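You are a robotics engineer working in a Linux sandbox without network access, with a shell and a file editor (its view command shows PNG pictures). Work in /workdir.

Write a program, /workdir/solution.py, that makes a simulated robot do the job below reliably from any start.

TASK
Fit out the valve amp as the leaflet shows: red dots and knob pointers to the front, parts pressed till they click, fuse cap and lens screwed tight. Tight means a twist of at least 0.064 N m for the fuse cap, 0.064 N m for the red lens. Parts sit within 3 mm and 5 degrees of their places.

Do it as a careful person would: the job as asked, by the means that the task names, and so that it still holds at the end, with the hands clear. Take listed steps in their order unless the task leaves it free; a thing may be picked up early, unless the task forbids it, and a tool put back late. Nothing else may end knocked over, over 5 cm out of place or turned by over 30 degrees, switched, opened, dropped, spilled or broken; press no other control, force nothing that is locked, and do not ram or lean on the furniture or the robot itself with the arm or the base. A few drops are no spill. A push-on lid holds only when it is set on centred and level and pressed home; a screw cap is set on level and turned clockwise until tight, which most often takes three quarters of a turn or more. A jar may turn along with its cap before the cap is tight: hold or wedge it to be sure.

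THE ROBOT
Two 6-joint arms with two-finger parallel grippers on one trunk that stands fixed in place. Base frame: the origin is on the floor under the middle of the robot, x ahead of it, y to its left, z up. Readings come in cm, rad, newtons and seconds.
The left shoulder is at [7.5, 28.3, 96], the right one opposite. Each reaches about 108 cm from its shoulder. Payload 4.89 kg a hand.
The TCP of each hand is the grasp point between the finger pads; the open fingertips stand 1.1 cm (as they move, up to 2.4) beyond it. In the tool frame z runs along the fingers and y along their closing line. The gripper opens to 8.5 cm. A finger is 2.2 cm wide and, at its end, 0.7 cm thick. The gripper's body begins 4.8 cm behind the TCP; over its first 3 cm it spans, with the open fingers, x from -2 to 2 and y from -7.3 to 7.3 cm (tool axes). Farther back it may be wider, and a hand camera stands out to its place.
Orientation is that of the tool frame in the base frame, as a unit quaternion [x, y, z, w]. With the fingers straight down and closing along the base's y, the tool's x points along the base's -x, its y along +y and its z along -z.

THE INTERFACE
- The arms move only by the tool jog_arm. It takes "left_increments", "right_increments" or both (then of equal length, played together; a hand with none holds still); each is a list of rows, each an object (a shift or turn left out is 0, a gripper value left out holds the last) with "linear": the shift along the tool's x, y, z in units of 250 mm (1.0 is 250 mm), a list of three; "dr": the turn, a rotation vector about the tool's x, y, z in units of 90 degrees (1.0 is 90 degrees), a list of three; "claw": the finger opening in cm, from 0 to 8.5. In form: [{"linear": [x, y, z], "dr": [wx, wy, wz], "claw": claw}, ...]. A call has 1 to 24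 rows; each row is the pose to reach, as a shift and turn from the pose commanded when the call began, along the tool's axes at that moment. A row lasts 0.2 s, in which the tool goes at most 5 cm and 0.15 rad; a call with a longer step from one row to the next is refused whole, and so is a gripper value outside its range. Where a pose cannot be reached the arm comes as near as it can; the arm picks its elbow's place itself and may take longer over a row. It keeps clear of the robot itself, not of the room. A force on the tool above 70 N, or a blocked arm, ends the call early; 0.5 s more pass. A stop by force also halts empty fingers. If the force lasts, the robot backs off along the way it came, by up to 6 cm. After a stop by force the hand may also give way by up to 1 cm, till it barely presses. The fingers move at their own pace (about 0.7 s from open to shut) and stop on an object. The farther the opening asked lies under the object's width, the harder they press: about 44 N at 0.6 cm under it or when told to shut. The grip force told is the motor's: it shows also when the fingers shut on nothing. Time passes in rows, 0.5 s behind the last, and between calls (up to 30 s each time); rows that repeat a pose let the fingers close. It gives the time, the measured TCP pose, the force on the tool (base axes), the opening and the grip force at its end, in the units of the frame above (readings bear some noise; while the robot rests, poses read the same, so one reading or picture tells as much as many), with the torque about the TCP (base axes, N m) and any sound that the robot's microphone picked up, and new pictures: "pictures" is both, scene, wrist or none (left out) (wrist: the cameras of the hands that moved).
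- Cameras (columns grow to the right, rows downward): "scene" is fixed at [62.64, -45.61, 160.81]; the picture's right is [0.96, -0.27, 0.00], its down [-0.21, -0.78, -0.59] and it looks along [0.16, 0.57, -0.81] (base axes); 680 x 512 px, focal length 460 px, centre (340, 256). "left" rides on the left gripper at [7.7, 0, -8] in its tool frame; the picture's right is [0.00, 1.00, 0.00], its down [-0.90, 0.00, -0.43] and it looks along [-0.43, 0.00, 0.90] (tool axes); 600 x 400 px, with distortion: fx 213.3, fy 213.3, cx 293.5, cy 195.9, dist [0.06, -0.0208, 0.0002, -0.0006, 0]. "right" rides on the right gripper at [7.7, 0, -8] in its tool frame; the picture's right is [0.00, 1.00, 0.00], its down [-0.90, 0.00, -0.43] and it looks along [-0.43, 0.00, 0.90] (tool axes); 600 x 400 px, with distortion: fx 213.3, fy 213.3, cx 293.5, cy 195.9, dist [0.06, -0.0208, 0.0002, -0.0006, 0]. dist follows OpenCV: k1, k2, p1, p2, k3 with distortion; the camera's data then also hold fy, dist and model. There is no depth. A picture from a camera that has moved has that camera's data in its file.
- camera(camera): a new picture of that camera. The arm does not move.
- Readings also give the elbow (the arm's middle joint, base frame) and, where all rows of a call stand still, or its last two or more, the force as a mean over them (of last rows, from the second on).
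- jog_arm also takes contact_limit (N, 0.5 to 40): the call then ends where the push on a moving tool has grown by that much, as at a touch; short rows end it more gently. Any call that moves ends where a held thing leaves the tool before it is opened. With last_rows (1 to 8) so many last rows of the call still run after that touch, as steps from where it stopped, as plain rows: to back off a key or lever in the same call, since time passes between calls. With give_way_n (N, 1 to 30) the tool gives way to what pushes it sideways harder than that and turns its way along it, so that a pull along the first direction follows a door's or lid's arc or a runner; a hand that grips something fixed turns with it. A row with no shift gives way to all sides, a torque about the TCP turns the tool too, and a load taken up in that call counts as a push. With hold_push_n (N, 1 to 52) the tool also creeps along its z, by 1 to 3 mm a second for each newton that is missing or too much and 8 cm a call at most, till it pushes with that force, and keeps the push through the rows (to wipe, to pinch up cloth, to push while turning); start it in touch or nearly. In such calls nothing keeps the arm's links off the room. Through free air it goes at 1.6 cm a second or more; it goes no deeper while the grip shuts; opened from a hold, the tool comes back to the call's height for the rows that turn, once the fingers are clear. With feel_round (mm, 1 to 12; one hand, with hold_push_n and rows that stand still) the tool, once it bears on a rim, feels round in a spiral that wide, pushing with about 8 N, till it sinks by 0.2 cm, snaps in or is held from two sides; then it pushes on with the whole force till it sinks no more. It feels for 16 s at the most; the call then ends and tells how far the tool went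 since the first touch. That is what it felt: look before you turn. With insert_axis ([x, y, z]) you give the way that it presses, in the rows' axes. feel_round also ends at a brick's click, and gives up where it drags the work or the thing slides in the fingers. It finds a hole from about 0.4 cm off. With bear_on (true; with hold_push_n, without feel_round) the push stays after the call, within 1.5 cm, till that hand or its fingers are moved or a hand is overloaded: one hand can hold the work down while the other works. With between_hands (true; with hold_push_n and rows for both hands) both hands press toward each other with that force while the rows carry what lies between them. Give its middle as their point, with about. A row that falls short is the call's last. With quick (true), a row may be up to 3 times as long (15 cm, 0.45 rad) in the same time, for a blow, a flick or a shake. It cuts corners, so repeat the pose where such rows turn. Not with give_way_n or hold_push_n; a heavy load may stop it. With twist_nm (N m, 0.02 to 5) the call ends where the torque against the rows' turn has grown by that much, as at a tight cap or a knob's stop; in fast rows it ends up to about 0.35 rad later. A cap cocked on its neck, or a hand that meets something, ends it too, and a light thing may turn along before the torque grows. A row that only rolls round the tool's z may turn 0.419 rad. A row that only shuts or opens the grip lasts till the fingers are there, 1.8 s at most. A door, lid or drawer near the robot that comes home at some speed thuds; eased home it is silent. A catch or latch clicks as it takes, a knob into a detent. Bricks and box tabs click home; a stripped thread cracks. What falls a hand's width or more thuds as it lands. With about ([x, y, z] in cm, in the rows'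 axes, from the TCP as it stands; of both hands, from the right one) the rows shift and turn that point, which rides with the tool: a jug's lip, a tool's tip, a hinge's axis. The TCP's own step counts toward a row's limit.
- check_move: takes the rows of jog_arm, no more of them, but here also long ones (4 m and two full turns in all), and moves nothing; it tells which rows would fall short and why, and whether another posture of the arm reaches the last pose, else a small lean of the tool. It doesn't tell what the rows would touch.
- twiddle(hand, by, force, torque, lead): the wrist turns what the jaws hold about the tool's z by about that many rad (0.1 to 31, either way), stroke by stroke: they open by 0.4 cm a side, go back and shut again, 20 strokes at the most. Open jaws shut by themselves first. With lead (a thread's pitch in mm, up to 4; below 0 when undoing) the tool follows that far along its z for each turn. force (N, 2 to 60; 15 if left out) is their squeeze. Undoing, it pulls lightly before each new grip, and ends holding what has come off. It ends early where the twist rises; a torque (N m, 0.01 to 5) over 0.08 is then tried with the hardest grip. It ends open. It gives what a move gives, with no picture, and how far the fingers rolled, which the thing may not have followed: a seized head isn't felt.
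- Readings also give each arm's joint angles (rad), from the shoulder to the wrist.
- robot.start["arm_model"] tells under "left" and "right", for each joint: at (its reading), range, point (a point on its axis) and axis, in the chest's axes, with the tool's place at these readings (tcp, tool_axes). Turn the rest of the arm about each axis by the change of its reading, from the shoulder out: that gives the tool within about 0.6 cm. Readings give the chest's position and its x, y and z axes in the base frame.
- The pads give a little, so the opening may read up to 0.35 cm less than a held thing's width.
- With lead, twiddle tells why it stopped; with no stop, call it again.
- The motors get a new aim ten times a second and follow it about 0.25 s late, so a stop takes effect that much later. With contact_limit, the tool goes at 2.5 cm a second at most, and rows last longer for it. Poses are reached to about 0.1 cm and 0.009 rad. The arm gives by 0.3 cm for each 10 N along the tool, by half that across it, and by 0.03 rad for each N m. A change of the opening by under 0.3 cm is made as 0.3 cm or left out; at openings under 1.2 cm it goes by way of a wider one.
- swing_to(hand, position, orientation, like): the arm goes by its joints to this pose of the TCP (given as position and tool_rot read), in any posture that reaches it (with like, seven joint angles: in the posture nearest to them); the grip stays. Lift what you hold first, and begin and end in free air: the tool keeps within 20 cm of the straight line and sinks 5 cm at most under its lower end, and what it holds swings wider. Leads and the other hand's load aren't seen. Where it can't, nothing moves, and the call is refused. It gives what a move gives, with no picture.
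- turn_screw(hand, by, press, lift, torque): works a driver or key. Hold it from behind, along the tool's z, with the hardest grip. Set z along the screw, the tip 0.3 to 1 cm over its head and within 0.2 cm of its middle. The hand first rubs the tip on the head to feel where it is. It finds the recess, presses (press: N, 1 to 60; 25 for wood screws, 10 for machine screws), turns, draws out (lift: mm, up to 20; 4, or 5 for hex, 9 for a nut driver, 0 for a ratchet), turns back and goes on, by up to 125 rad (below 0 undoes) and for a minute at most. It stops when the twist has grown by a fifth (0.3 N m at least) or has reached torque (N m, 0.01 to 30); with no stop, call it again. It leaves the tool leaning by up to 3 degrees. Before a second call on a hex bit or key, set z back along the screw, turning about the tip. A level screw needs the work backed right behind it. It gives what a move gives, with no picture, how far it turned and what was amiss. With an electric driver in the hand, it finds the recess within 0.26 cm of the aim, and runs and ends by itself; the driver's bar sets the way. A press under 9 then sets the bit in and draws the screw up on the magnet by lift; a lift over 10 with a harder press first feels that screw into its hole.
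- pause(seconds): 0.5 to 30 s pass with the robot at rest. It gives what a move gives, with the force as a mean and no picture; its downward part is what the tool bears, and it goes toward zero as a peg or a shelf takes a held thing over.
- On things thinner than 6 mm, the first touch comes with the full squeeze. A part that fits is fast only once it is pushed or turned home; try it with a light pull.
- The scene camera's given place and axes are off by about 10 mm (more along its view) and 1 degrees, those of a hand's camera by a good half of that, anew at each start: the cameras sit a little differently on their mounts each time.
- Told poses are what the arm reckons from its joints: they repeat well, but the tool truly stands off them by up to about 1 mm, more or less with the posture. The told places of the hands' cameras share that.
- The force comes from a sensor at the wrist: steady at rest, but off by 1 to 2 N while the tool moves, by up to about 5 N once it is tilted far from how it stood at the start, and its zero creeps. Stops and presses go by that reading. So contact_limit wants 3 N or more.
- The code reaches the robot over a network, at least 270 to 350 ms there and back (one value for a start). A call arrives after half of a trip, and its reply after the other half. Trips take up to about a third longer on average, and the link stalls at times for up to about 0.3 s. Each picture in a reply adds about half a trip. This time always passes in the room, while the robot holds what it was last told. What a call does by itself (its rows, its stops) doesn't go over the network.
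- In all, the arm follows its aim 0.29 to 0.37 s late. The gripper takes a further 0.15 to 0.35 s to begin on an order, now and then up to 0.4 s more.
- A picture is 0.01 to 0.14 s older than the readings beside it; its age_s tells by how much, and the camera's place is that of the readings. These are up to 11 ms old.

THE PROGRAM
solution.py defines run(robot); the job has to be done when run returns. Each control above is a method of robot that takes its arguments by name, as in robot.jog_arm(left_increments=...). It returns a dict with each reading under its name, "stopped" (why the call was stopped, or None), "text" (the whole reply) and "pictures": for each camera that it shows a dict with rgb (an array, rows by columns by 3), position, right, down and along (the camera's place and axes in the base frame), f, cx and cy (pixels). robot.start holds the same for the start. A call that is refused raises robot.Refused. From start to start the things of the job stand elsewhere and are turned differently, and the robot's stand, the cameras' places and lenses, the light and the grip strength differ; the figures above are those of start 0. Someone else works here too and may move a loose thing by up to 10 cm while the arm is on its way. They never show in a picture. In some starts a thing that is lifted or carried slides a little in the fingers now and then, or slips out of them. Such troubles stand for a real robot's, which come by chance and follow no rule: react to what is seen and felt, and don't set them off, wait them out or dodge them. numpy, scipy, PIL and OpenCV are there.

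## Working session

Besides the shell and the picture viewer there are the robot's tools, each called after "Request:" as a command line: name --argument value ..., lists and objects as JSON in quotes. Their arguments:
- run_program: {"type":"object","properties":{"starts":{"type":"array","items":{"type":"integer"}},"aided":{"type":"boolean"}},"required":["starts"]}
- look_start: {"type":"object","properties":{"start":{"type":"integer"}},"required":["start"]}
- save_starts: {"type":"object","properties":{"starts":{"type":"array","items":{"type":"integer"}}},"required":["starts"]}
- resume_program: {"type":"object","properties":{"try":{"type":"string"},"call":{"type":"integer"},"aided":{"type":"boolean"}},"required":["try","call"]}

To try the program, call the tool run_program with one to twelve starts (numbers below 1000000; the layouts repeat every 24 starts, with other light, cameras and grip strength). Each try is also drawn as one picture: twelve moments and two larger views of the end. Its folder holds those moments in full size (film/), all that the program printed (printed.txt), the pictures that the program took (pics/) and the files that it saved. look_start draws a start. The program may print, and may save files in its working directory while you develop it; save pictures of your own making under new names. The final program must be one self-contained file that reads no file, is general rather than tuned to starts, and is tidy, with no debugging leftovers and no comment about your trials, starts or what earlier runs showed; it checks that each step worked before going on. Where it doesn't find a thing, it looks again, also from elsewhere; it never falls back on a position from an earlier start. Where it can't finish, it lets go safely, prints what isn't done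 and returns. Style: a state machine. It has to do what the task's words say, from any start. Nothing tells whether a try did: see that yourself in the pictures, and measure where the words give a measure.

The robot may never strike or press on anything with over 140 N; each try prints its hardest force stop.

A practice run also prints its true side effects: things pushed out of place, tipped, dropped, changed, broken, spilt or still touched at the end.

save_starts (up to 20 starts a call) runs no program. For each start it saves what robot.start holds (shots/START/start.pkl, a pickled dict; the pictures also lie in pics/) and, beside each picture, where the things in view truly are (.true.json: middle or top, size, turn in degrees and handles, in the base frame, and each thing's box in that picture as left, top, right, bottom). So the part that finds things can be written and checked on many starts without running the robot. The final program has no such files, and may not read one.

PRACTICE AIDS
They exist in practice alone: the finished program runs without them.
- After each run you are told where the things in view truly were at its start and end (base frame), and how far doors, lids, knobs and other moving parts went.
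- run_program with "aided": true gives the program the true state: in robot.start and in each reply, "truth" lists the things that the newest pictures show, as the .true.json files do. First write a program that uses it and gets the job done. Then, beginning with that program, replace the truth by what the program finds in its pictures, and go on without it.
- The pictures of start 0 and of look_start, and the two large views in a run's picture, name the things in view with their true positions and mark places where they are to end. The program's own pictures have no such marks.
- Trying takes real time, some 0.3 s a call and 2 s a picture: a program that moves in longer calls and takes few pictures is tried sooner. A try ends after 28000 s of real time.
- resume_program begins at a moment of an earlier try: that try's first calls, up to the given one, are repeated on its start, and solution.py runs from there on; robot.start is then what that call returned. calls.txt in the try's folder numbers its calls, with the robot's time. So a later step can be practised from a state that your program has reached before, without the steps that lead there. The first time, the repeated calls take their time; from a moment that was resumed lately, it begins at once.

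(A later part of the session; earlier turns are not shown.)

```bash
cd /workdir && cat src/d_bench.py
```

```text
# ---------------------------------------------------------------- what is known of the bench

UPRIGHT, LYING, INVERTED, IN_HOLE = range(4)
CELL, CORNER, CELLS = 0.25, np.array([-26.0, -56.0]), (232, 464)
FAINT, PLAIN = 0.17, 0.34


@dataclass(eq=False)
class Part:
    """A part with its pose. `spot` tells how it rests (see `resting`), `merit` how well it was seen
    there, `lead` how much better than with its ends swapped, `marked` whether the pose's x axis is known
    to point at its dot or pointer, and `misses` how often a hand has failed to take it from there."""
    kind: Kind
    pose: np.ndarray
    spot: np.ndarray = None
    merit: float = 0.0
    lead: float = 1.0
    marked: bool = False
    misses: int = 0

    @property
    def stance(self):
        return self.spot[3]

    @property
    def middle(self):
        return place(self.pose, [self.kind.height / 2 * UP])[0]

    @property
    def solid(self):
        return self.kind.solid.moved(self.pose)

    @property
    def balls(self):
        return place_balls(self.pose, self.kind.balls)

    def overlaps(self, other):
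        depth = -min(clearance(self.balls, [other.solid]), clearance(other.balls, [self.solid]))
        return depth > min(0.5, self.kind.radius)


@lru_cache(None)
def rest_map(radius, rolling):
    """How high a disc (or, if `rolling`, the lowest point of a ball) rests at each cell of the amp's frame."""
    if radius:
        cells = int(radius / CELL)
        away = CELL * np.hypot(*np.ogrid[-cells:cells + 1, -cells:cells + 1])
        bulge = (np.sqrt(np.maximum(radius ** 2 - away ** 2, 0)) - radius) * rolling
        return grey_dilation(rest_map(0, False), footprint=away <= radius, structure=bulge)
    points = vectors(*(CORNER[:, None, None] + CELL * np.indices(CELLS)), 0)
    heights = np.full(CELLS, TABLE, np.float32)
    for solid in AMP_SOLIDS + TRAY_SOLIDS:
        under = solid.distance(points + origin(solid.pose) * UP) <= 0
        heights[under] = np.maximum(heights[under], origin(solid.pose)[2] + solid.half[2])
    return heights


def level_at(points, radius=0, rolling=False):
    cells = np.clip((points[..., :2] - CORNER) / CELL, 0, np.array(CELLS) - 1)
    return sample(rest_map(radius, rolling), cells[..., ::-1])


def resting(kind, spots):
    """Poses, in the amp's frame, for spots: rows of x, y, heading, stance, extra height and extra pitch."""
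    x, y, yaw, stance, rise, pitch = np.asarray(spots, float).T
    centre, arm = vectors(x, y, 0), 0.3 * kind.height
    points = np.array([centre + offset * outward(yaw) for offset in (-arm, 0, arm)])
    rolled, below = level_at(points, kind.radius, True), level_at(centre)
    tail, middle, head = np.where(rolled > below + 2.5, below, rolled)
    slope = np.clip(np.degrees(np.arctan2(head - tail, 2 * arm)), -15, 15) * (middle < (head + tail) / 2 + 0.3)
    foot = level_at(centre + kind.radius * outward(yaw + 90)) if kind is CAGE else level_at(centre, 0.4)
    holes, sunk = np.array([*kind.holes, *kind.seats]), stance == IN_HOLE
    foot[sunk] = holes[length(centre[sunk, None, :2] - holes[:, :2]).argmin(1), 2]
    z = np.where(stance == LYING, np.maximum(middle, (head + tail) / 2) + kind.radius, foot + kind.height / 2)
    tip = np.select([stance == LYING, stance == INVERTED], [90 - slope, 180]) + pitch
    return shift(x, y, z + rise) @ turn("z", yaw) @ turn("y", tip) @ shift(z=-kind.height / 2)


def flipped(spot):
    """The same spot with the part's ends swapped."""
    x, y, yaw, stance, rise, pitch = spot
    if stance == LYING:
        return np.array([x, y, yaw + 180, stance, rise, -pitch])
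    return np.array([x, y, yaw, {UPRIGHT: INVERTED, INVERTED: UPRIGHT, IN_HOLE: IN_HOLE}[stance], rise, pitch])


def oddness(kind, spots):
    """Loose parts are seldom on the amp or close behind it, or far from the holes that they come in."""
    astray = np.min([length(spots[..., :2] - hole[:2]) for hole in kind.holes] or [0], 0)
    return 0.1 * ((np.abs(spots[..., 0] - 0.7) < 11.7) & (np.abs(spots[..., 1]) < 16.5)) + 0.004 * astray


def least_merit(kind, spot):
    """The cage's bars are easily mimicked, and so is a cream knob on the amp's cream plate."""
    return FAINT * (1.75 if kind is CAGE else 2 if kind is KNOB and oddness(kind, spot) else 1)


def hole_spots(holes):
    return np.reshape([(x, y, 180, IN_HOLE, 0, 0) for x, y, _ in holes], (-1, 6))


def seat_spots(kind, seat):
    """A part that has dropped into its seat stands or leans there."""
    yaw, pitch = np.c_[grid(range(0, 360, 45), (12, 36)), (180, 0)]
    x, y, _ = (seat + 0.3 * kind.height * np.sin(np.radians(pitch))[:, None] * outward(yaw)).T
    return vectors(x, y, yaw, IN_HOLE, 0.3, pitch)


class Bench:
    """The amp, the leaflet and the parts, as far as they are known. Fitted parts are in the amp's frame.

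    `unseen` is the room in which there may be parts that have not been found yet, and `backdrop`
    shows the bench without its parts."""

    def __init__(self):
        self.amp, self.leaflet, self.unseen = None, None, CLUTTER_ZONE
        self.loose, self.fitted, self.backdrop = [], [], []

    def solids(self, but=None):
        solids = [solid.moved(self.amp) for solid in AMP_SOLIDS + TRAY_SOLIDS + [part.solid for part in self.fitted]]
        return solids + [part.solid for part in self.loose if part is not but] + [self.leaflet] * bool(self.leaflet)

    def guards(self):
        """Room that the arms keep out of because of what may be in it."""
        guards = [WALL] + [LEAFLET_ZONE] * (not self.leaflet) + [self.unseen] * bool(self.unseen)
        return [solid.moved(self.amp) for solid in guards]

    def obstacles(self, but=None):
        return self.solids(but) + self.guards()

    def evidence(self, views, but=None):
        solids = self.solids(but)
        return [Evidence(view, solids) for view in views]

    def keep_backdrop(self, views):
        """Keep these views with the parts blanked out, to tell a lost part from the bench's own patterns."""
        blanks = [replace(part.solid, half=part.solid.half + 0.8) for part in self.loose]
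        self.backdrop = [Evidence(view, self.solids() + blanks) for view in views]

    def mimicry(self, kind, poses, blur=0, stride=1):
        """How much the bench itself looks like a part at these poses."""
        return 0.8 * np.maximum(judge(kind, poses, self.backdrop, blur, stride) - 0.04, 0)

    def missing(self, kind):
        return len(kind.seats) - sum(part.kind is kind for part in self.loose + self.fitted)

    def has_room(self, part):
        """Whether the part is clear of the fitted ones, but for one that it covers in its seat."""
        part = replace(part, pose=inverse(self.amp) @ part.pose)
        return not any(part.overlaps(other) for other in self.fitted if part.stance != IN_HOLE or other.kind is part.kind)

    def parts_at(self, kind, spots, merits=None):
        merits = np.zeros(len(spots)) if merits is None else merits
        return [Part(kind, *values) for values in zip(self.amp @ resting(kind, spots), spots, merits)]

    def seat(self, kind, place_on_amp):
        """The part as it is to sit, with its mark to the front."""
        return Part(kind, self.amp @ shift(*place_on_amp) @ turn("z", 90 if kind is CAGE else 180))

    def rise(self, part, but=None):
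        """How far the part has to go straight up to be clear of what is around it."""
        rises = np.arange(12, 1.9, -0.25)
        room = clearance(place_balls(shift(z=rises) @ part.pose, part.kind.balls), self.solids(but))
        return rises[np.minimum.accumulate(room) > 0.9].min(initial=rises[0])

    def stands(self, kind, stance, but=None):
        """Free places where a part can be set down, the roomiest first. It is never laid where it could roll off."""
        others = [part.solid for part in self.loose if part is not but]
        if stance == UPRIGHT and kind.holes:
            holes = self.parts_at(kind, hole_spots(kind.holes))
            return [part for part in holes if clearance(part.balls, others) > 0.4]
        headings = (0, 90) if stance == LYING or kind is CAGE else (180,)
        spots = vectors(*grid(np.arange(-11, 11.1, 0.5), np.arange(-38, 39), headings), stance, 0, 0)
        balls = place_balls(resting(kind, spots), kind.balls)
        ground = np.min([level_at(balls[..., :3] + 0.6 * out).min(1) for out in outward([0, 90, 180, 270])], 0)
        ground = np.minimum(ground, FOAM if stance == LYING else 0)
        flat = level_at(balls, 0.5 if kind is CAGE else 0.9).max(1) < ground + 0.05
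        spots, balls = spots[flat], balls[flat]
        balls[..., :3] = place(self.amp, balls[..., :3])
        room = np.minimum(clearance(balls, others, 4), clearance(balls + [0, 0, 4, 0], self.solids(but), 4))
        chosen = []
        for i in np.argsort(0.02 * spots[:, 0] - room):
            alike = spots[chosen][spots[chosen, 2] == spots[i, 2]]
            if room[i] > 1.2 and not (length(alike[:, :2] - spots[i, :2]) < 7).any():
                chosen.append(i)
        spots = spots[chosen[:12]]
        return self.parts_at(kind, np.r_[spots, spots + [0, 0, 180, 0, 0, 0]] if stance == LYING else spots)

    def find_leaflet(self, views):
        def poses(rows):
            return self.amp @ shift(rows[:, 0], rows[:, 1], TABLE) @ turn("z", 90 + rows[:, 2]) @ turn("x", rows[:, 3])

        evidence = self.evidence(views)
        rows = vectors(*grid(np.arange(13, 32), np.arange(-12, 16), np.arange(-24, 25, 3)), 30)
        rows = rows[np.argsort(-judge(LEAFLET, poses(rows), evidence, 4))[:10]]
        rows, merits = climb(lambda rows: judge(LEAFLET, poses(rows), evidence, 2), rows, [0.5, 0.5, 1.5, 2])
        if merits.max() > PLAIN:
            self.leaflet = box((-21.3, 21.3), (-2, 0.3), (0, 30)).moved(poses(rows)[merits.argmax()])

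    def likely_spots(self, kind, evidence, near, reach):
        """A grid of ways that the part may stand or lie, where the pictures show its colour and some edge."""
        step = float(np.clip(0.45 * kind.radius, 0.25, 1))
        x, y = grid(np.arange(-22, 32 if self.backdrop else 27, step), np.arange(-52, 59, step))
        floor = place(self.amp, vectors(x, y, TABLE + 3))
        wanted = np.ones(len(x), bool)
        if self.leaflet:
            along, ahead, _ = place(inverse(self.leaflet.pose), floor).T
            wanted = (ahead > 2) | (np.abs(along) > 22)
        if near is not None:
            wanted &= length((floor - near)[:, :2]) < reach
        for part in self.fitted:
            wanted &= part.solid.distance(vectors(x, y, part.middle[2])) > 0
        x, y = x[wanted], y[wanted]
        paints = set(kind.look.table[1]) - set(EDGES)
        ways = [(UPRIGHT, range(0, 180, 10))] if kind is CAGE else [
            (UPRIGHT, [0]), (LYING, range(0, 360, 15 if kind.height > 3 else 30)), *[(INVERTED, [0])] * kind.flat_topped]
        spots = []
        for stance, headings in ways:
            middles = place(self.amp @ resting(kind, vectors(x, y, 0, stance, 0, 0)), [kind.height / 2 * UP])[:, 0]
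            votes = np.zeros((3, len(x)))
            for one in evidence:
                pixels = one.view.project(middles)
                colour = np.max([one.view.read(paint, 1.5, pixels) for paint in paints], 0)
                votes += np.array([np.ones(len(x)), colour, sample(one.view.busy, pixels / 2)]) * (
                    one.shows(middles, pixels) / length(middles - one.view.eye) ** 2)
            likely = np.flatnonzero((votes[1] > -0.25 * votes[0]) & (votes[2] > 0.3 * votes[0]))
            index, yaw = grid(likely, headings)
            spots.append(vectors(x[index.astype(int)], y[index.astype(int)], yaw, stance, 0, 0))
        return np.concatenate(spots)

    def refine(self, kind, spots, evidence):
        """Let the spots move to where the pictures fit best; gives parts, best first."""
        loose = (spots[:, 3] == LYING) | (spots[:, 5] != 0)
        swings = (loose | (kind is CAGE)) * 18 / max(kind.height, 2)
        free = vectors(0.25, 0.25, swings * np.where(spots[:, 3] == LYING, 1, 1 + 6 * loose), 0,
                       0.08 * loose + 0.03, 0.7 * swings * loose)[:, None]
        free *= np.clip(kind.radius, 0.6, 1.3) * np.where(spots[:, 3] == IN_HOLE, 0.4, 1)[:, None, None]

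        def merit(rows, blur):
            doubt = 0.03 * (rows[:, 4] / 0.3) ** 2 + 0.02 * (rows[:, 5] / 8) ** 2
            return judge(kind, self.amp @ resting(kind, rows), evidence, blur) - np.minimum(doubt, 0.03 + 0.15 * doubt)

        spots = climb(lambda rows: merit(rows, 1.5), spots, 1.2 * free, 3, 24)[0]
        spots, merits = climb(lambda rows: merit(rows, 0), spots, 0.4 * free, 4, 32)
        return sorted(self.parts_at(kind, spots, merits), key=lambda part: -part.merit)

    def in_holes(self, kind, views):
        """The parts of this kind that stand in their holes."""
        parts = self.refine(kind, hole_spots(kind.holes), self.evidence(views)) if kind.holes else []
        return [part for part in parts if part.merit > 0.8 * FAINT]

    def search(self, kind, views, near=None, reach=14, but=None):
        """Places where a part of this kind may be, the likeliest first: anywhere, or near a point."""
        evidence = self.evidence(views, but)
        spots = self.likely_spots(kind, evidence, near, reach)
        if not len(spots):
            return []

        def doubt(rows):
            poses = self.amp @ resting(kind, rows)
            return oddness(kind, rows) + self.mimicry(kind, poses, blur, stride) - judge(kind, poses, evidence, blur, stride)

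        blur = 1.5 if kind is FUSE else 2.5
        for stride, keep in ((5, 3000), (1, 600)):
            spots = spots[np.argsort(in_batches(doubt, spots, 20000))[:keep]]
        chosen = spots[:1]
        for spot in spots:
            alike = chosen[(chosen[:, 3] == spot[3]) & (np.abs(wrap(chosen[:, 2] - spot[2])) < 50)]
            if len(chosen) < min(3 * reach, 36) and not (length(alike[:, :2] - spot[:2]) < kind.radius).any():
                chosen = np.r_[chosen, [spot]]
        if near is not None:
            below = [seat for seat in kind.seats if length((place(self.amp, [seat])[0] - near)[:2]) < 2]
            chosen = np.concatenate([chosen, *[seat_spots(kind, seat) for seat in below]])
        parts = [self.doubted(part, evidence) for part in self.refine(kind, chosen, evidence) if part.merit > FAINT]
        parts = [replace(part, merit=part.merit - self.mimicry(kind, part.pose[None])[0]) for part in parts]
        parts = [part for part in parts if part.merit > least_merit(kind, part.spot) and self.has_room(part)]
        return sorted(parts, key=lambda part: oddness(kind, part.spot) - part.merit)

    def polish(self, part, views, but=None):
        """The part as these views show it at about its spot, whichever way round that is."""
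        kind, evidence = part.kind, self.evidence(views, but or part)
        along = np.r_[outward(part.spot[2])[:2], 0, 0, 0, 0] * (part.stance == LYING) * min(0.1 * kind.height, 0.7)
        spots = np.array([part.spot + step * along for step in (-2, -1, 0, 0, 1, 2)])
        uneven = np.ptp(level_at(part.spot[:3] + kind.radius * outward(np.arange(0, 360, 30)))) > 0.3
        if part.stance in (UPRIGHT, INVERTED) and uneven and kind is not CAGE:
            spots = np.r_[spots, vectors(*part.spot[:2], np.arange(0, 360, 45), part.stance, 0, 8)]
        ways = [self.refine(kind, spots, evidence)[0]]
        if part.stance == IN_HOLE or kind in (CAGE, FUSE) or (part.stance == UPRIGHT and not kind.flat_topped):
            return ways[0]
        ways += self.refine(kind, np.array([flipped(spot) for spot in spots]), evidence)[:1]
        merits = [way.merit + (0.3 * bore_shows(kind, way.pose, evidence) if kind.bore else 0) for way in ways]
        return replace(self.doubted(ways[np.argmax(merits)], evidence), lead=np.ptp(merits))

    def best_fit(self, part, views):
        """The part as these close views show it, even if it rests otherwise than was thought, or a little aside."""
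        fits = [self.polish(part, views)]
        aside = length((hole_spots(part.kind.holes) - fits[0].spot)[:, :2]).min(initial=1)
        centred = part.stance == IN_HOLE and aside < 0.35
        if fits[0].merit < (1.4 * FAINT if centred else PLAIN):
            others = self.search(part.kind, views, part.middle, 5, part)
            others = [other for other in others if not any(other.overlaps(p) for p in self.loose if p is not part)]
            fits += [self.polish(other, views, part) for other in others[:1] if other.merit > fits[0].merit + 0.03]
        return self.grounded(max(fits, key=lambda fit: fit.merit))

    def grounded(self, part):
        """A tiny part that has fallen over lies flat on the ground, unless the pictures clearly say otherwise."""
        rise, pitch = np.abs(part.spot[4:])
        if part.kind in TINY and part.stance in (LYING, INVERTED) and rise < 0.2 and pitch < 8:
            spot = np.r_[part.spot[:4], 0, 0]
            return replace(part, spot=spot, pose=self.amp @ resting(part.kind, [spot])[0])
        return part

    def doubted(self, part, evidence):
        """A shield gets less merit if the views agree on a flat pattern where it should hide the ground."""
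        if part.kind is not SHIELD:
            return part
        steps = np.arange(-1, 1, 1 / 40) * (part.kind.height / 2 + 3)
        ground = vectors(*np.meshgrid(part.spot[0] + steps, part.spot[1] + steps), 0)
        ground = place(self.amp, ground + level_at(ground)[..., None] * UP)
        patterns = []
        for one in sorted(evidence, key=lambda one: length(one.view.eye - part.middle))[:5]:
            tones = sample(one.view.tones, one.view.project(ground))
            rays = unit(ground - one.view.eye).reshape(-1, 3).astype(np.float32)
            hidden = np.isfinite(part.solid.depth(one.view.eye, rays)).reshape(ground.shape[:2])
            patterns.append((cv2.GaussianBlur(tones, (0, 0), 1) - cv2.GaussianBlur(tones, (0, 0), 4),
                             cv2.dilate(hidden.astype(np.uint8), np.ones((5, 5))) > 0,
                             cv2.erode(one.shows(ground).astype(np.uint8), np.ones((7, 7))) > 0))
        alike = total = 1e-6
        for (first, hidden, seen), (second, also_hidden, also_seen) in combinations(patterns, 2):
            these = (hidden | also_hidden) & seen & also_seen
            alike += (first[these] * second[these]).sum()
            total += np.sqrt((first[these] ** 2).sum() * (second[these] ** 2).sum()) + 0.3
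        return replace(part, merit=part.merit - 0.5 * max(alike / (total + 1) - 0.55, 0))

    def vanished(self, views):
        """The loose parts that these views should show well, but don't."""
        gone = []
        for part in self.loose:
            close = [view for view in views if length(view.eye - part.middle) < 30]
            balls = part.balls[:, :3]
            evidence = [one for one in self.evidence(close, part) if one.shows(balls + 0.3 * UP).mean() > 0.6]
            if len(evidence) > 1 and part.kind is not FUSE and judge(part.kind, part.pose[None], evidence, 1.5)[0] < 0.08:
                gone.append(part)
        return gone
```

```bash
cd /workdir && cat src/e_motion.py src/f_planning.py | head -c 29900
```

```text
# ---------------------------------------------------------------- moving the arms

class Setback(Exception):
    """A step did not work; the state machine decides how to go on."""


class Rig:
    """The robot with its newest readings, and what each hand holds."""

    def __init__(self, robot, bench):
        self.robot, self.bench, self.readings = robot, bench, dict(robot.start)
        self.cameras = {name: Camera() for name in ("scene", *SIDE)}
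        self.held, self.parked, self.clicked = dict.fromkeys(SIDE), set(), False

    def tool(self, hand):
        return pose_of(Rotation.from_quat(self.readings[hand + "_tool_rot"]).as_matrix(),
                       self.readings[hand + "_position"])

    def gap(self, hand):
        return round(float(np.clip(self.readings[hand + "_finger_gap"], 0, WIDE_OPEN)), 1)

    def force(self, hand):
        return np.array(self.readings[hand + "_wrist_force"])

    def pinches(self, hand):
        """Whether the fingers press on something between them."""
        return self.readings[hand + "_grip_force"] > 3 and self.gap(hand) > 0.15

    def call(self, control, **arguments):
        try:
            reply = getattr(self.robot, control)(**arguments)
        except self.robot.Refused as refusal:
            raise Setback(f"{control} was refused: {refusal}")
        self.readings.update(reply)
        self.clicked |= "snap" in str(reply.get("heard"))
        return reply

    def view(self, name, picture=None):
        picture = picture or self.call("camera", camera=name)["pictures"][name]
        screens = [solid.moved(self.tool(hand)) for hand in SIDE for solid in gripper_solids(self.gap(hand))]
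        return View(picture, self.cameras[name], screens, self.tool(name) if name in SIDE else None)

    def jog(self, hand, poses, claw=None, **options):
        """Go through these tool poses, a row each, till a call is stopped."""
        for first in range(0, len(poses), 24):
            steps = inverse(self.tool(hand)) @ poses[first:first + 24]
            turns = Rotation.from_matrix(steps[:, :3, :3]).as_rotvec()
            rows = [{"linear": (origin(step) / 25).tolist(), "dr": (by / (np.pi / 2)).tolist()}
                    for step, by in zip(steps, turns)]
            if claw is not None:
                rows = [dict(row, claw=float(claw)) for row in rows]
            reply = self.call("jog_arm", **{hand + "_increments": rows}, **options)
            if reply["stopped"]:
                break
        return reply

    def grip(self, hand, claw):
        return self.call("jog_arm", **{hand + "_increments": [{"claw": float(claw)}]})

    def follow(self, hand, path, step, claw=None, **options):
        """Follow a finely drawn path, easing in and out, at `step` cm a row."""
        change = inverse(path[:-1]) @ path[1:]
        turns = Rotation.from_matrix(change[:, :3, :3]).magnitude()
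        progress = np.r_[0, np.cumsum(np.maximum(length(origin(change)) / step, turns / 0.125))]
        total = progress[-1]
        rows = int(total + 1.5) + 1
        pace = np.minimum(np.minimum(np.arange(1, rows + 1), np.arange(rows, 0, -1)), 2)
        at = np.interp(np.cumsum(pace) / pace.sum() * total, progress, np.arange(len(path)))
        below = np.minimum(at.astype(int), len(change) - 1)
        poses = path[below] @ part_way(change[below], at - below)
        return self.jog(hand, poses, claw, **options)

    def slide(self, hand, goal, step=1.0, claw=None, **options):
        """Go straight to the goal."""
        start = self.tool(hand)
        return self.follow(hand, start @ part_way(inverse(start) @ goal, np.linspace(0, 1, 9)), step, claw, **options)

    def settle(self, hand, goal):
        for _ in range(2):
            miss = inverse(self.tool(hand)) @ goal
            if length(origin(miss)) < 0.04 and Rotation.from_matrix(miss[:3, :3]).magnitude() < 0.004:
                return
            self.slide(hand, goal)

    def balls(self, hand, gap=None):
        """Balls that cover the gripper and what it holds, in the tool's frame."""
        balls, held = gripper_balls(self.gap(hand) if gap is None else gap), self.held[hand]
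        return np.concatenate([balls, place_balls(held.pose, held.kind.balls)]) if held else balls

    def body(self, hand):
        """Balls that cover a whole arm where it is now."""
        tool = self.tool(hand)
        return np.concatenate([place_balls(tool, self.balls(hand)), arm_at(hand, posture_for(hand, tool)[0])[1]])

    def route(self, hand, goal, claw=None):
        """The shortest of a family of arches to the goal that keeps clear of everything."""
        start, end = posture_for(hand, np.array([self.tool(hand), goal]))[0]
        balls = self.balls(hand) if claw is None else np.concatenate([self.balls(hand), gripper_balls(claw)])
        groups, other = [self.bench.solids(), *[[guard] for guard in self.bench.guards()]], self.body(OTHER[hand])
        t = np.linspace(0, 1, 41)[:, None]
        blend = t ** 3 * (10 - 15 * t + 6 * t * t)
        nearest, limit = min(NEAREST, start[1]), max(REACH - 1.5, length(start[1:3]), length(end[1:3]))
        best = (-np.inf, None)
        arches = sorted(product((0, 3, 6, 10, 15, 21, 28), (0, 6, 14, 24)), key=lambda arch: arch[0] + 1.5 * arch[1])
        for lift, back in arches if self.bench.unseen else [(None, 0), *arches]:
            postures = start + blend * (end - start)
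            if lift is not None:
                top = max(start[2], end[2]) + lift
                postures[:, 2] += (1 - t[:, 0] ** 5 - (1 - t[:, 0]) ** 5) * (top - postures[:, 2])
                postures[:, 1] -= back * np.sin(np.pi * t[:, 0]) ** 2
            postures[:, 1] = np.clip(postures[:, 1], nearest, np.sqrt(limit ** 2 - postures[:, 2] ** 2))
            path, arm = arm_at(hand, postures)
            moving = np.concatenate([place_balls(path, balls), arm], 1)
            room = np.array([gap_between(moving, other) - 1, *[clearance(moving, solids) for solids in groups]])
            gone = np.r_[0, np.cumsum(length(np.diff(origin(path), axis=0)))]
            wanted = np.minimum(room[:, :1] + 0.2 * gone, room[:, -1:] + 0.2 * (gone[-1] - gone)) - 0.15
            best = max(best, ((room - np.minimum(wanted, 2.2)).min(), path), key=lambda option: option[0])
            if best[0] >= 0:
                break
        if best[0] < -0.7:
            raise Setback(f"no clear way for the {hand} arm")
        return np.concatenate([[self.tool(hand)], best[1][1:]])

    def travel(self, hand, goal, claw=None):
        """Go to the goal through free air, with the other arm out of the way."""
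        self.park(OTHER[hand])
        self.parked.discard(hand)
        self.fly(hand, goal, claw)

    def fly(self, hand, goal, claw=None):
        cramped = claw and clearance(place_balls(self.tool(hand), gripper_balls(claw)), self.bench.obstacles()) < 1
        path = self.route(hand, goal, None if cramped else claw)
        reply = self.follow(hand, path, 2.6 if self.held[hand] else 4.0, None if cramped else claw)
        if reply["stopped"] or length(origin(self.tool(hand)) - origin(goal)) > 1.5:
            raise Setback(f"the {hand} arm did not get through: {reply['stopped']}")
        if cramped:
            self.grip(hand, claw)

    def park(self, hand):
        """Draw the arm back, out of the other's way."""
        if hand in self.parked:
            return
        middle = heading(origin(self.bench.amp) - shoulder(hand))
        swing, far, high = grid(np.arange(-10, 61, 10), (42, 50), (104, 112))
        tools = (shift(*shoulder(hand)[:2], high) @ turn("z", middle + SIDE[hand] * swing) @ shift(far)
                 @ turn("z", 180) @ POINTING_DOWN)
        posture, slack = posture_for(hand, tools)
        moving = np.concatenate([place_balls(tools, self.balls(hand)), arm_at(hand, posture)[1]], 1)
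        room = clearance(moving, self.bench.obstacles(), cap=5)
        self.fly(hand, tools[np.argmax(10 * room + np.minimum(slack, 5) - 0.2 * np.abs(swing - 50) - 0.1 * (far + high))])
        self.parked.add(hand)

    def viewpoints(self, hand, target, toward, distance, roll=None):
        """Tool poses, best first, whose camera sees the target from about `toward` and `distance`."""
        count = 2500
        spread = RANDOM.uniform(0, 1, (count, 1)) ** 2
        ways = unit(unit(toward) + 0.7 * spread * RANDOM.normal(size=(count, 3)))
        far = distance * (1 + 1.2 * spread[:, 0] * RANDOM.uniform(0, 1, count))
        sight = turn("y", -RANDOM.uniform(12, 28, count)) @ turn("x", RANDOM.uniform(-10, 10, count))
        tools = aimed(target + ways * far[:, None], -ways, RANDOM.normal(size=(count, 3)))
        tools = tools @ inverse(sight) @ shift(*-CAMERA_IN_TOOL)
        posture, slack = posture_for(hand, tools)
        now = posture_for(hand, self.tool(hand))[0]
        cost = (angle(ways, toward) / 12 + 5 * np.log(far / distance) + angle(axis_of(tools, "z"), -UP) / 50
                + 0.5 * np.abs(posture - now)[:, 3:].sum(1))
        if roll is not None:
            cost += angle(axis_of(tools, "x")[:, :2], roll[:2]) / 20
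        solids, other = self.bench.obstacles(), self.body(OTHER[hand])
        for solid in self.bench.solids():
            cost += 4 * (solid.depth(target, ways.astype(np.float32)) < far)
        reached = np.flatnonzero(slack > 1.5)
        for these in np.array_split(reached[np.argsort(cost[reached])], 5):
            moving = np.concatenate([place_balls(tools[these], self.balls(hand, WIDE_OPEN)),
                                     arm_at(hand, posture[these])[1]], 1)
            high = (moving[..., 2] - moving[..., 3]).min(1) > PLATE_HEIGHT + TABLE + 7
            yield from tools[these[high & (clearance(moving, solids) > 1.5) & (gap_between(moving, other) > 3)]]

    def look(self, hand, target, toward, distance, roll=None):
        """A picture of the target, or None if the hand can't get one."""
        self.park(OTHER[hand])
        for tool in islice(self.viewpoints(hand, target, toward, distance, roll), 4):
            try:
                self.route(hand, tool, WIDE_OPEN)
            except Setback:
                continue
            self.travel(hand, tool, WIDE_OPEN)
            return self.still_view(hand)

    def still_view(self, hand):
        self.call("jog_arm", **{hand + "_increments": [{}]})
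        return self.view(hand)

    def lower(self, hand, depth):
        """Go straight down till something is touched, or by this depth."""
        return self.slide(hand, shift(z=-depth) @ self.tool(hand), 0.5, contact_limit=4.5)

    def feel_round(self, hand, millimetres):
        """Feel round for the hole under a light push; tells whether the part sank into it."""
        down = -UP @ self.tool(hand)[:3, :3]
        slant = {"insert_axis": down.tolist()} if down[2] < 0.995 else {}
        rows = {hand + "_increments": [{}] * 8}
        return self.call("jog_arm", **rows, hold_push_n=8, feel_round=millimetres, **slant)["stopped"]

    def give_way(self, hand, free):
        """Go along with a push from the side till the force is about what it was in free air."""
        for _ in range(4):
            aside = (self.force(hand) - free) * [1, 1, 0]
            if length(aside) > 3:
                self.nudge(hand, 0.02 * aside)

    def nudge(self, hand, way):
        """Move the arm's aim by this vector, whether or not the tool can follow."""
        way = way @ self.tool(hand)[:3, :3] / 25
        return self.call("jog_arm", **{hand + "_increments": [{"linear": (way * min(i / 3, 1)).tolist()} for i in range(1, 6)]})

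    def press(self, hand, force, travel):
        """Press down harder and harder till it clicks, slides, or has gone this far or hard; then ease off."""
        start, depth, last = origin(self.tool(hand)), 0.0, 0.0
        while not self.clicked and depth < 5 and start[2] - self.tool(hand)[2, 3] < travel:
            now = self.force(hand)[2]
            if now > force - 2 or 20 < now < last + 2:
                break
            step, last = float(np.clip(0.04 * (force - now), 0.1, 0.35)), now
            if self.nudge(hand, -step * UP)["stopped"]:
                return
            depth += step
        self.nudge(hand, origin(self.tool(hand)) - (start - depth * UP))

    def twist(self, hand):
        """The torque against a clockwise turn, as a mean of the last reading and a new one."""
        last = self.readings[hand + "_moment"][2]
        return (last + self.call("pause", seconds=0.5)[hand + "_moment"][2]) / 2

    def is_hemmed_in(self, hand):
        """Whether the held part, lifted a little, meets a wall on either side."""
        across, pushes = axis_of(self.tool(hand), "y"), []
        for way in (0.2 * UP, 0.35 * across, -0.7 * across, 0.35 * across - 0.2 * UP):
            self.nudge(hand, way)
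            pushes.append(dot(self.force(hand), across))
        return min(pushes[0] - pushes[1], pushes[2] - pushes[0]) > 2


def part_way(step, share):
    """A share of a step: its shift along a straight line, its turn about a fixed axis."""
    turns = Rotation.from_matrix(step[..., :3, :3]).as_rotvec()
    return pose_of(spin(turns * share[:, None])[:, :3, :3], origin(step) * share[:, None])


# ---------------------------------------------------------------- planning grasps

BACK_OFF, SET_DOWN_COST = 5.0, 3.0


@dataclass
class Plan:
    """One move of a part: `grasp` is the tool's pose in the part's frame, `target` where the part goes,
    and `width` what the fingers are to close on."""
    cost: float
    hand: str = None
    grasp: np.ndarray = None
    target: Part = None
    width: float = None


@lru_cache(None)
def turns_of(kind):
    """The angles about its axis at which a part can be gripped: the cage and a knob only by their flats."""
    return np.arange(0, 360, 180) if kind is CAGE else np.arange(15, 360, 30) if kind is KNOB else np.arange(0, 360, 15)


def contact_of(kind, grips, offset=0):
    """How much of the part's length is between the pads at each grip; none where it is in the gripper's way."""
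    tip, axis = fingertip(kind.width), vectors(offset, 0, np.linspace(*kind.body, 60))
    x, _, z = np.moveaxis((axis - origin(grips)[:, None]) @ grips[:, :3, :3], -1, 0)
    touching = (np.abs(x) < 1.05) & (z < tip - 0.1) & (z > tip - 3.6)
    room = clearance(place_balls(grips, gripper_balls(kind.width + 0.8)), [kind.solid])
    return touching.mean(1) * np.ptp(kind.body) * (room > 0.3)


def pad_grips(kind):
    """Grips that have a good length of the part between the pads."""
    tilts = [0, 180] + [sign * tilt for sign in (-1, 1) for tilt in (15, 30, 38, 45, 53, 60, 75, 90, 105, 120, 135)]
    heights = np.linspace(kind.body[0] + 0.25, kind.body[1] - 0.25, int(np.clip(np.ptp(kind.body) / 0.6, 3, 7)))
    offsets = np.linspace(-6, 6, 7) if kind is CAGE else [0]
    tilt, height, bite, offset = grid(tilts, heights, (0.25, 0.6, 1.0, 1.4), offsets)
    grips = shift(offset, 0, height) @ turn("y", tilt) @ POINTING_DOWN @ shift(z=bite - fingertip(kind.width))
    contact = contact_of(kind, grips, offset[:, None])
    good = contact > min(1.0, 0.5 * np.ptp(kind.body))
    cost = np.maximum(2.4 - contact, 0) + 0.12 * np.abs(offset) + 0.15 / bite
    return grips[good], tilt[good], cost[good]


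def corner_grips(kind):
    """Last resorts for a tiny part that has fallen over: the fingers' corners reach just past its axis."""
    tilt, height = grid([sign * tilt for sign in (-1, 1) for tilt in (38, 45, 90, 120, 127)],
                        np.linspace(-0.6, kind.body[1] - 0.4, 8))
    side, corner = np.sign(tilt), np.where(np.abs(tilt) > 90, -1.1, 1.1)
    grips = (shift((0.04 - 0.85 * kind.radius) * side, 0, height) @ turn("y", tilt) @ POINTING_DOWN
             @ shift(corner * side, 0, -fingertip(kind.width)))
    contact = contact_of(kind, grips)
    good = contact > 0.45 * kind.radius
    return grips[good], tilt[good], 7 - contact[good]


@lru_cache(None)
def grips_of(kind):
    """The ways to pinch a part across its axis: tool poses by grip and turn, and each grip's tilt and cost."""
    grips, tilt, cost = map(np.concatenate, zip(pad_grips(kind), *[corner_grips(kind)] * (kind in TINY)))
    return turn("z", turns_of(kind)) @ grips[:, None], tilt, cost


class Planner:
    """Chooses hands, grasps and, where a part can't go to its seat in one move, places to set it down."""

    def __init__(self, bench):
        self.bench, self.hands, self.boldness = bench, list(SIDE), 0.0

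    def strain(self, hand, gap, tools, rise, solids, least=0.08):
        """How awkward it is to come to, and go from, each of these tool poses; infinite where it can't be done."""
        if len(tools) > 1 and tools.size > 16 * 1500:
            size = max(len(tools) * 16 * 1200 // tools.size, 1)
            return in_batches(lambda some: self.strain(hand, gap, some, rise, solids, least), tools, size)
        cost = np.full(tools.shape[:-2], np.inf)
        lean = angle(axis_of(tools, "z"), -UP)
        these = np.flatnonzero(lean < 63)
        tools = tools.reshape(-1, 4, 4)[these]
        postures, slack = posture_for(hand, np.array([tools, tools @ shift(z=-BACK_OFF), shift(z=rise) @ tools]))
        slack, balls = slack.min(0), gripper_balls(gap)
        good = np.flatnonzero(slack > 0.7)
        close = clearance(place_balls(tools[good], balls), solids, 1) - least
        good, close = good[close > 0], close[close > 0]
        ways = [shift(z=up) @ tools[good] for up in np.arange(0.8, rise, 1.6)]
        ways += [tools[good] @ shift(z=-back) for back in (1.5, 3.2, BACK_OFF)]
        room = clearance(place_balls(np.array(ways), balls), solids, 1).min(0)
        room = np.minimum(room, clearance(arm_at(hand, postures[0, good])[1], solids, 2) - 1) - least
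        cost.flat[these[good]] = np.where(room > 0, (lean.flat[these[good]] / 30) ** 2 + 1.5 / slack[good]
                                          + 0.15 / (close + 0.08) + 0.3 / (np.abs(room) + 0.08), np.inf)
        return cost

    def strains(self, part, but, wanted=None):
        """The strain by hand, grip and turn for a part that rests, or is to rest, like this."""
        grasps, _, base = grips_of(part.kind)
        solids, rise = self.bench.obstacles(but), self.bench.rise(part, but)
        costs = np.full((len(self.hands),) + grasps.shape[:2], np.inf)
        for i, hand in enumerate(self.hands):
            these = np.s_[:] if wanted is None else wanted[i]
            costs[i, these] = self.strain(hand, part.kind.width + 0.6, part.pose @ grasps[these], rise, solids)
        return costs + base[:, None] / 2 + self.boldness * RANDOM.uniform(size=costs.shape)

    def at_seat(self, seat, but):
        """Strains at the seat, for grips that can press or screw and that show the hand's camera the mark."""
        kind, tilt = seat.kind, grips_of(seat.kind)[1]
        steep = np.abs(tilt) <= (0 if kind in SCREWED else 45)
        costs = self.strains(seat, but, [steep] * len(self.hands)) + (tilt[:, None] / 30) ** 2
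        if kind.mark:
            away = np.abs(wrap(turns_of(kind)))
            costs += np.where(away <= (15 if kind is KNOB else 30), (away / 20) ** 2, np.inf) + 1.0 * (tilt[:, None] < 0)
        return costs

    def move(self, part, source, target, there, same_turn=False):
        """The cheapest move to the target; the part is turned about its axis as suits the arm, unless `same_turn`."""
        kind = part.kind
        costs = source + (there if same_turn else there.min(2, keepdims=True))
        hand, grip, start = np.unravel_index(costs.argmin(), costs.shape)
        turned = turns_of(kind)[start if same_turn else there[hand, grip].argmin()] - turns_of(kind)[start]
        target = replace(target, pose=target.pose @ turn("z", turned))
        return Plan(costs.min(), self.hands[hand], grips_of(kind)[0][grip, start], target, kind.width)

    def plan(self, part, seat):
        """The first move of the cheapest way to bring the part to its seat."""
        kind = part.kind
        source, onward = self.strains(part, part), self.at_seat(seat, part)
        best = self.move(part, source, seat, onward, True) if part.marked else (
            Plan(np.inf) if kind.mark else self.move(part, source, seat, onward))
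        onward, facing = onward.min(2), kind.mark and part.stance in (UPRIGHT, IN_HOLE)
        for moves, stance in enumerate((UPRIGHT,) if kind is CAGE else (UPRIGHT, LYING, LYING), 1):
            if best.cost < (moves + 1) * SET_DOWN_COST or np.isinf(source.min()):
                break
            wanted = np.isfinite(source.min(2)) | np.isfinite(onward) | (stance == UPRIGHT)
            nearer = onward
            for stand in self.bench.stands(kind, stance, part):
                there = self.strains(stand, part, wanted)
                there += (there.min(2) + onward).min() + SET_DOWN_COST + stand_cost(stand)
                nearer = np.minimum(nearer, there.min(2))
                option = self.move(part, source, stand, there, facing and stance == UPRIGHT)
                turned = facing and angle(axis_of(stand.pose, "x"), axis_of(part.pose, "x")) > 40
                if option.cost < best.cost and (turned or stand.stance != part.stance or length(stand.middle - part.middle) > 1):
                    best = option
            onward = nearer
        return best

    def rescue(self, part):
        """A move that frees a part from a tight place, by a grip with little room or from end to end."""
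        kind, solids, rise = part.kind, self.bench.obstacles(part), self.bench.rise(part, part)

        def across(rows):
            return (turn("z", 180 * rows[:, 0]) @ shift(z=np.mean(kind.body) + rows[:, 1] * np.ptp(kind.body) / 2)
                    @ turn("y", 150 * rows[:, 2]) @ POINTING_DOWN @ shift(z=0.65 + 0.35 * rows[:, 3] - fingertip(kind.width)))

        def endwise(rows):
            return (shift(z=kind.height / 2) @ turn("z", 180 * rows[:, 0]) @ turn("x", 90)
                    @ turn("z", 180 * (rows[:, 2] > 0)) @ turn("y", 90)
                    @ shift(0.25 * kind.radius * rows[:, 1], 0, 0.5 + 0.4 * rows[:, 3] - fingertip(kind.height)))

        best, flat_ended = Plan(np.inf), kind.body == (0, kind.height)
        for hand, (grasps, width) in product(self.hands, [(across, kind.width)] + [(endwise, kind.height)] * flat_ended):
            def merit(rows):
                rows = np.clip(rows, -1, 1)
                return 0.5 * rows[:, 3] - self.strain(hand, width + 0.5, part.pose @ grasps(rows), rise, solids, -0.15)

            rows = RANDOM.uniform(-1, 1, (60000, 4))
            rows, merits = climb(merit, rows[np.argsort(-merit(rows))[:6]], 0.05)
            if -merits.max() < best.cost:
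                grasp = grasps(np.clip(rows, -1, 1))[merits.argmax()]
                plan = self.put_aside(hand, Part(kind, inverse(grasp)), width, part)
                best = min(best, replace(plan, cost=plan.cost / 2 - merits.max()), key=lambda plan: plan.cost)
        return best

    def put_aside(self, hand, held, width, but=None, rather=UPRIGHT):
        """The easiest place to set down a part as the hand holds it, if possible in the stance `rather`."""
        kind, grasp, best = held.kind, inverse(held.pose), Plan(np.inf)
        for stance in (UPRIGHT,) if kind is CAGE else (UPRIGHT, LYING):
            for stand in self.bench.stands(kind, stance, but):
                if but and length(stand.middle - but.middle) < 2:
                    continue
                poses = stand.pose @ turn("z", np.arange(0, 360, 180 if kind is CAGE else 10))
                costs = self.strain(hand, width + 0.6, poses @ grasp, self.bench.rise(stand, but), self.bench.obstacles(but))
                costs += (stance != rather) * 2 * SET_DOWN_COST + stand_cost(stand) + self.boldness * RANDOM.uniform()
                if costs.min() < best.cost:
                    best = Plan(costs.min(), hand, grasp, replace(stand, pose=poses[costs.argmin()]), width)
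        return best

    def free_rolls(self, hand, tool, gap):
        """How far, back and forth, the tool can roll where it is."""
        rolls = np.arange(-102, 103, 3)
        tools = tool @ turn("z", rolls)
        room = clearance(place_balls(shift(z=0.2) @ tools, gripper_balls(gap)), self.bench.obstacles())
        blocked = rolls[(posture_for(hand, tools)[1] < 0.7) | (room < 0.35)]
        first, last = blocked[blocked < 0].max(initial=-99) + 3, blocked[blocked > 0].min(initial=99) - 3
        spare = max(last - first - 100, 0) / (last - first + 1e-9)
        return first * (1 - spare), last * (1 - spare)

    def opening(self, width, tool, but=None):
        """How far to open the fingers around a part: they stay as far from other things as from it."""
        solids, way_in = self.bench.obstacles(but), tool @ shift(z=-np.array([0, 0.7, 1.5, 3]))
        tightest = np.minimum(clearance(place_balls(way_in, gripper_balls(width + 0.55)), solids) - 0.03, 0.3)
        for margin in (0.9, 0.7, 0.55, 0.42):
            balls = gripper_balls(width + 2 * margin)
            if (clearance(place_balls(shift(z=margin) @ tool, balls), solids) > 0.7 * margin
                    and (clearance(place_balls(way_in, balls), solids) > tightest).all()):
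                return width + 2 * margin
        return width + 0.55


def stand_cost(stand):
    """A part that is stood up on the amp could fall off it, and one at the tray's front could fall off the table."""
    if stand.kind is CAGE or stand.stance != UPRIGHT:
        return 0
    return 5 * (level_at(stand.spot) > FOAM + 1) + 0.3 * max(stand.kind.height - 9 - stand.spot[0], 0)
```

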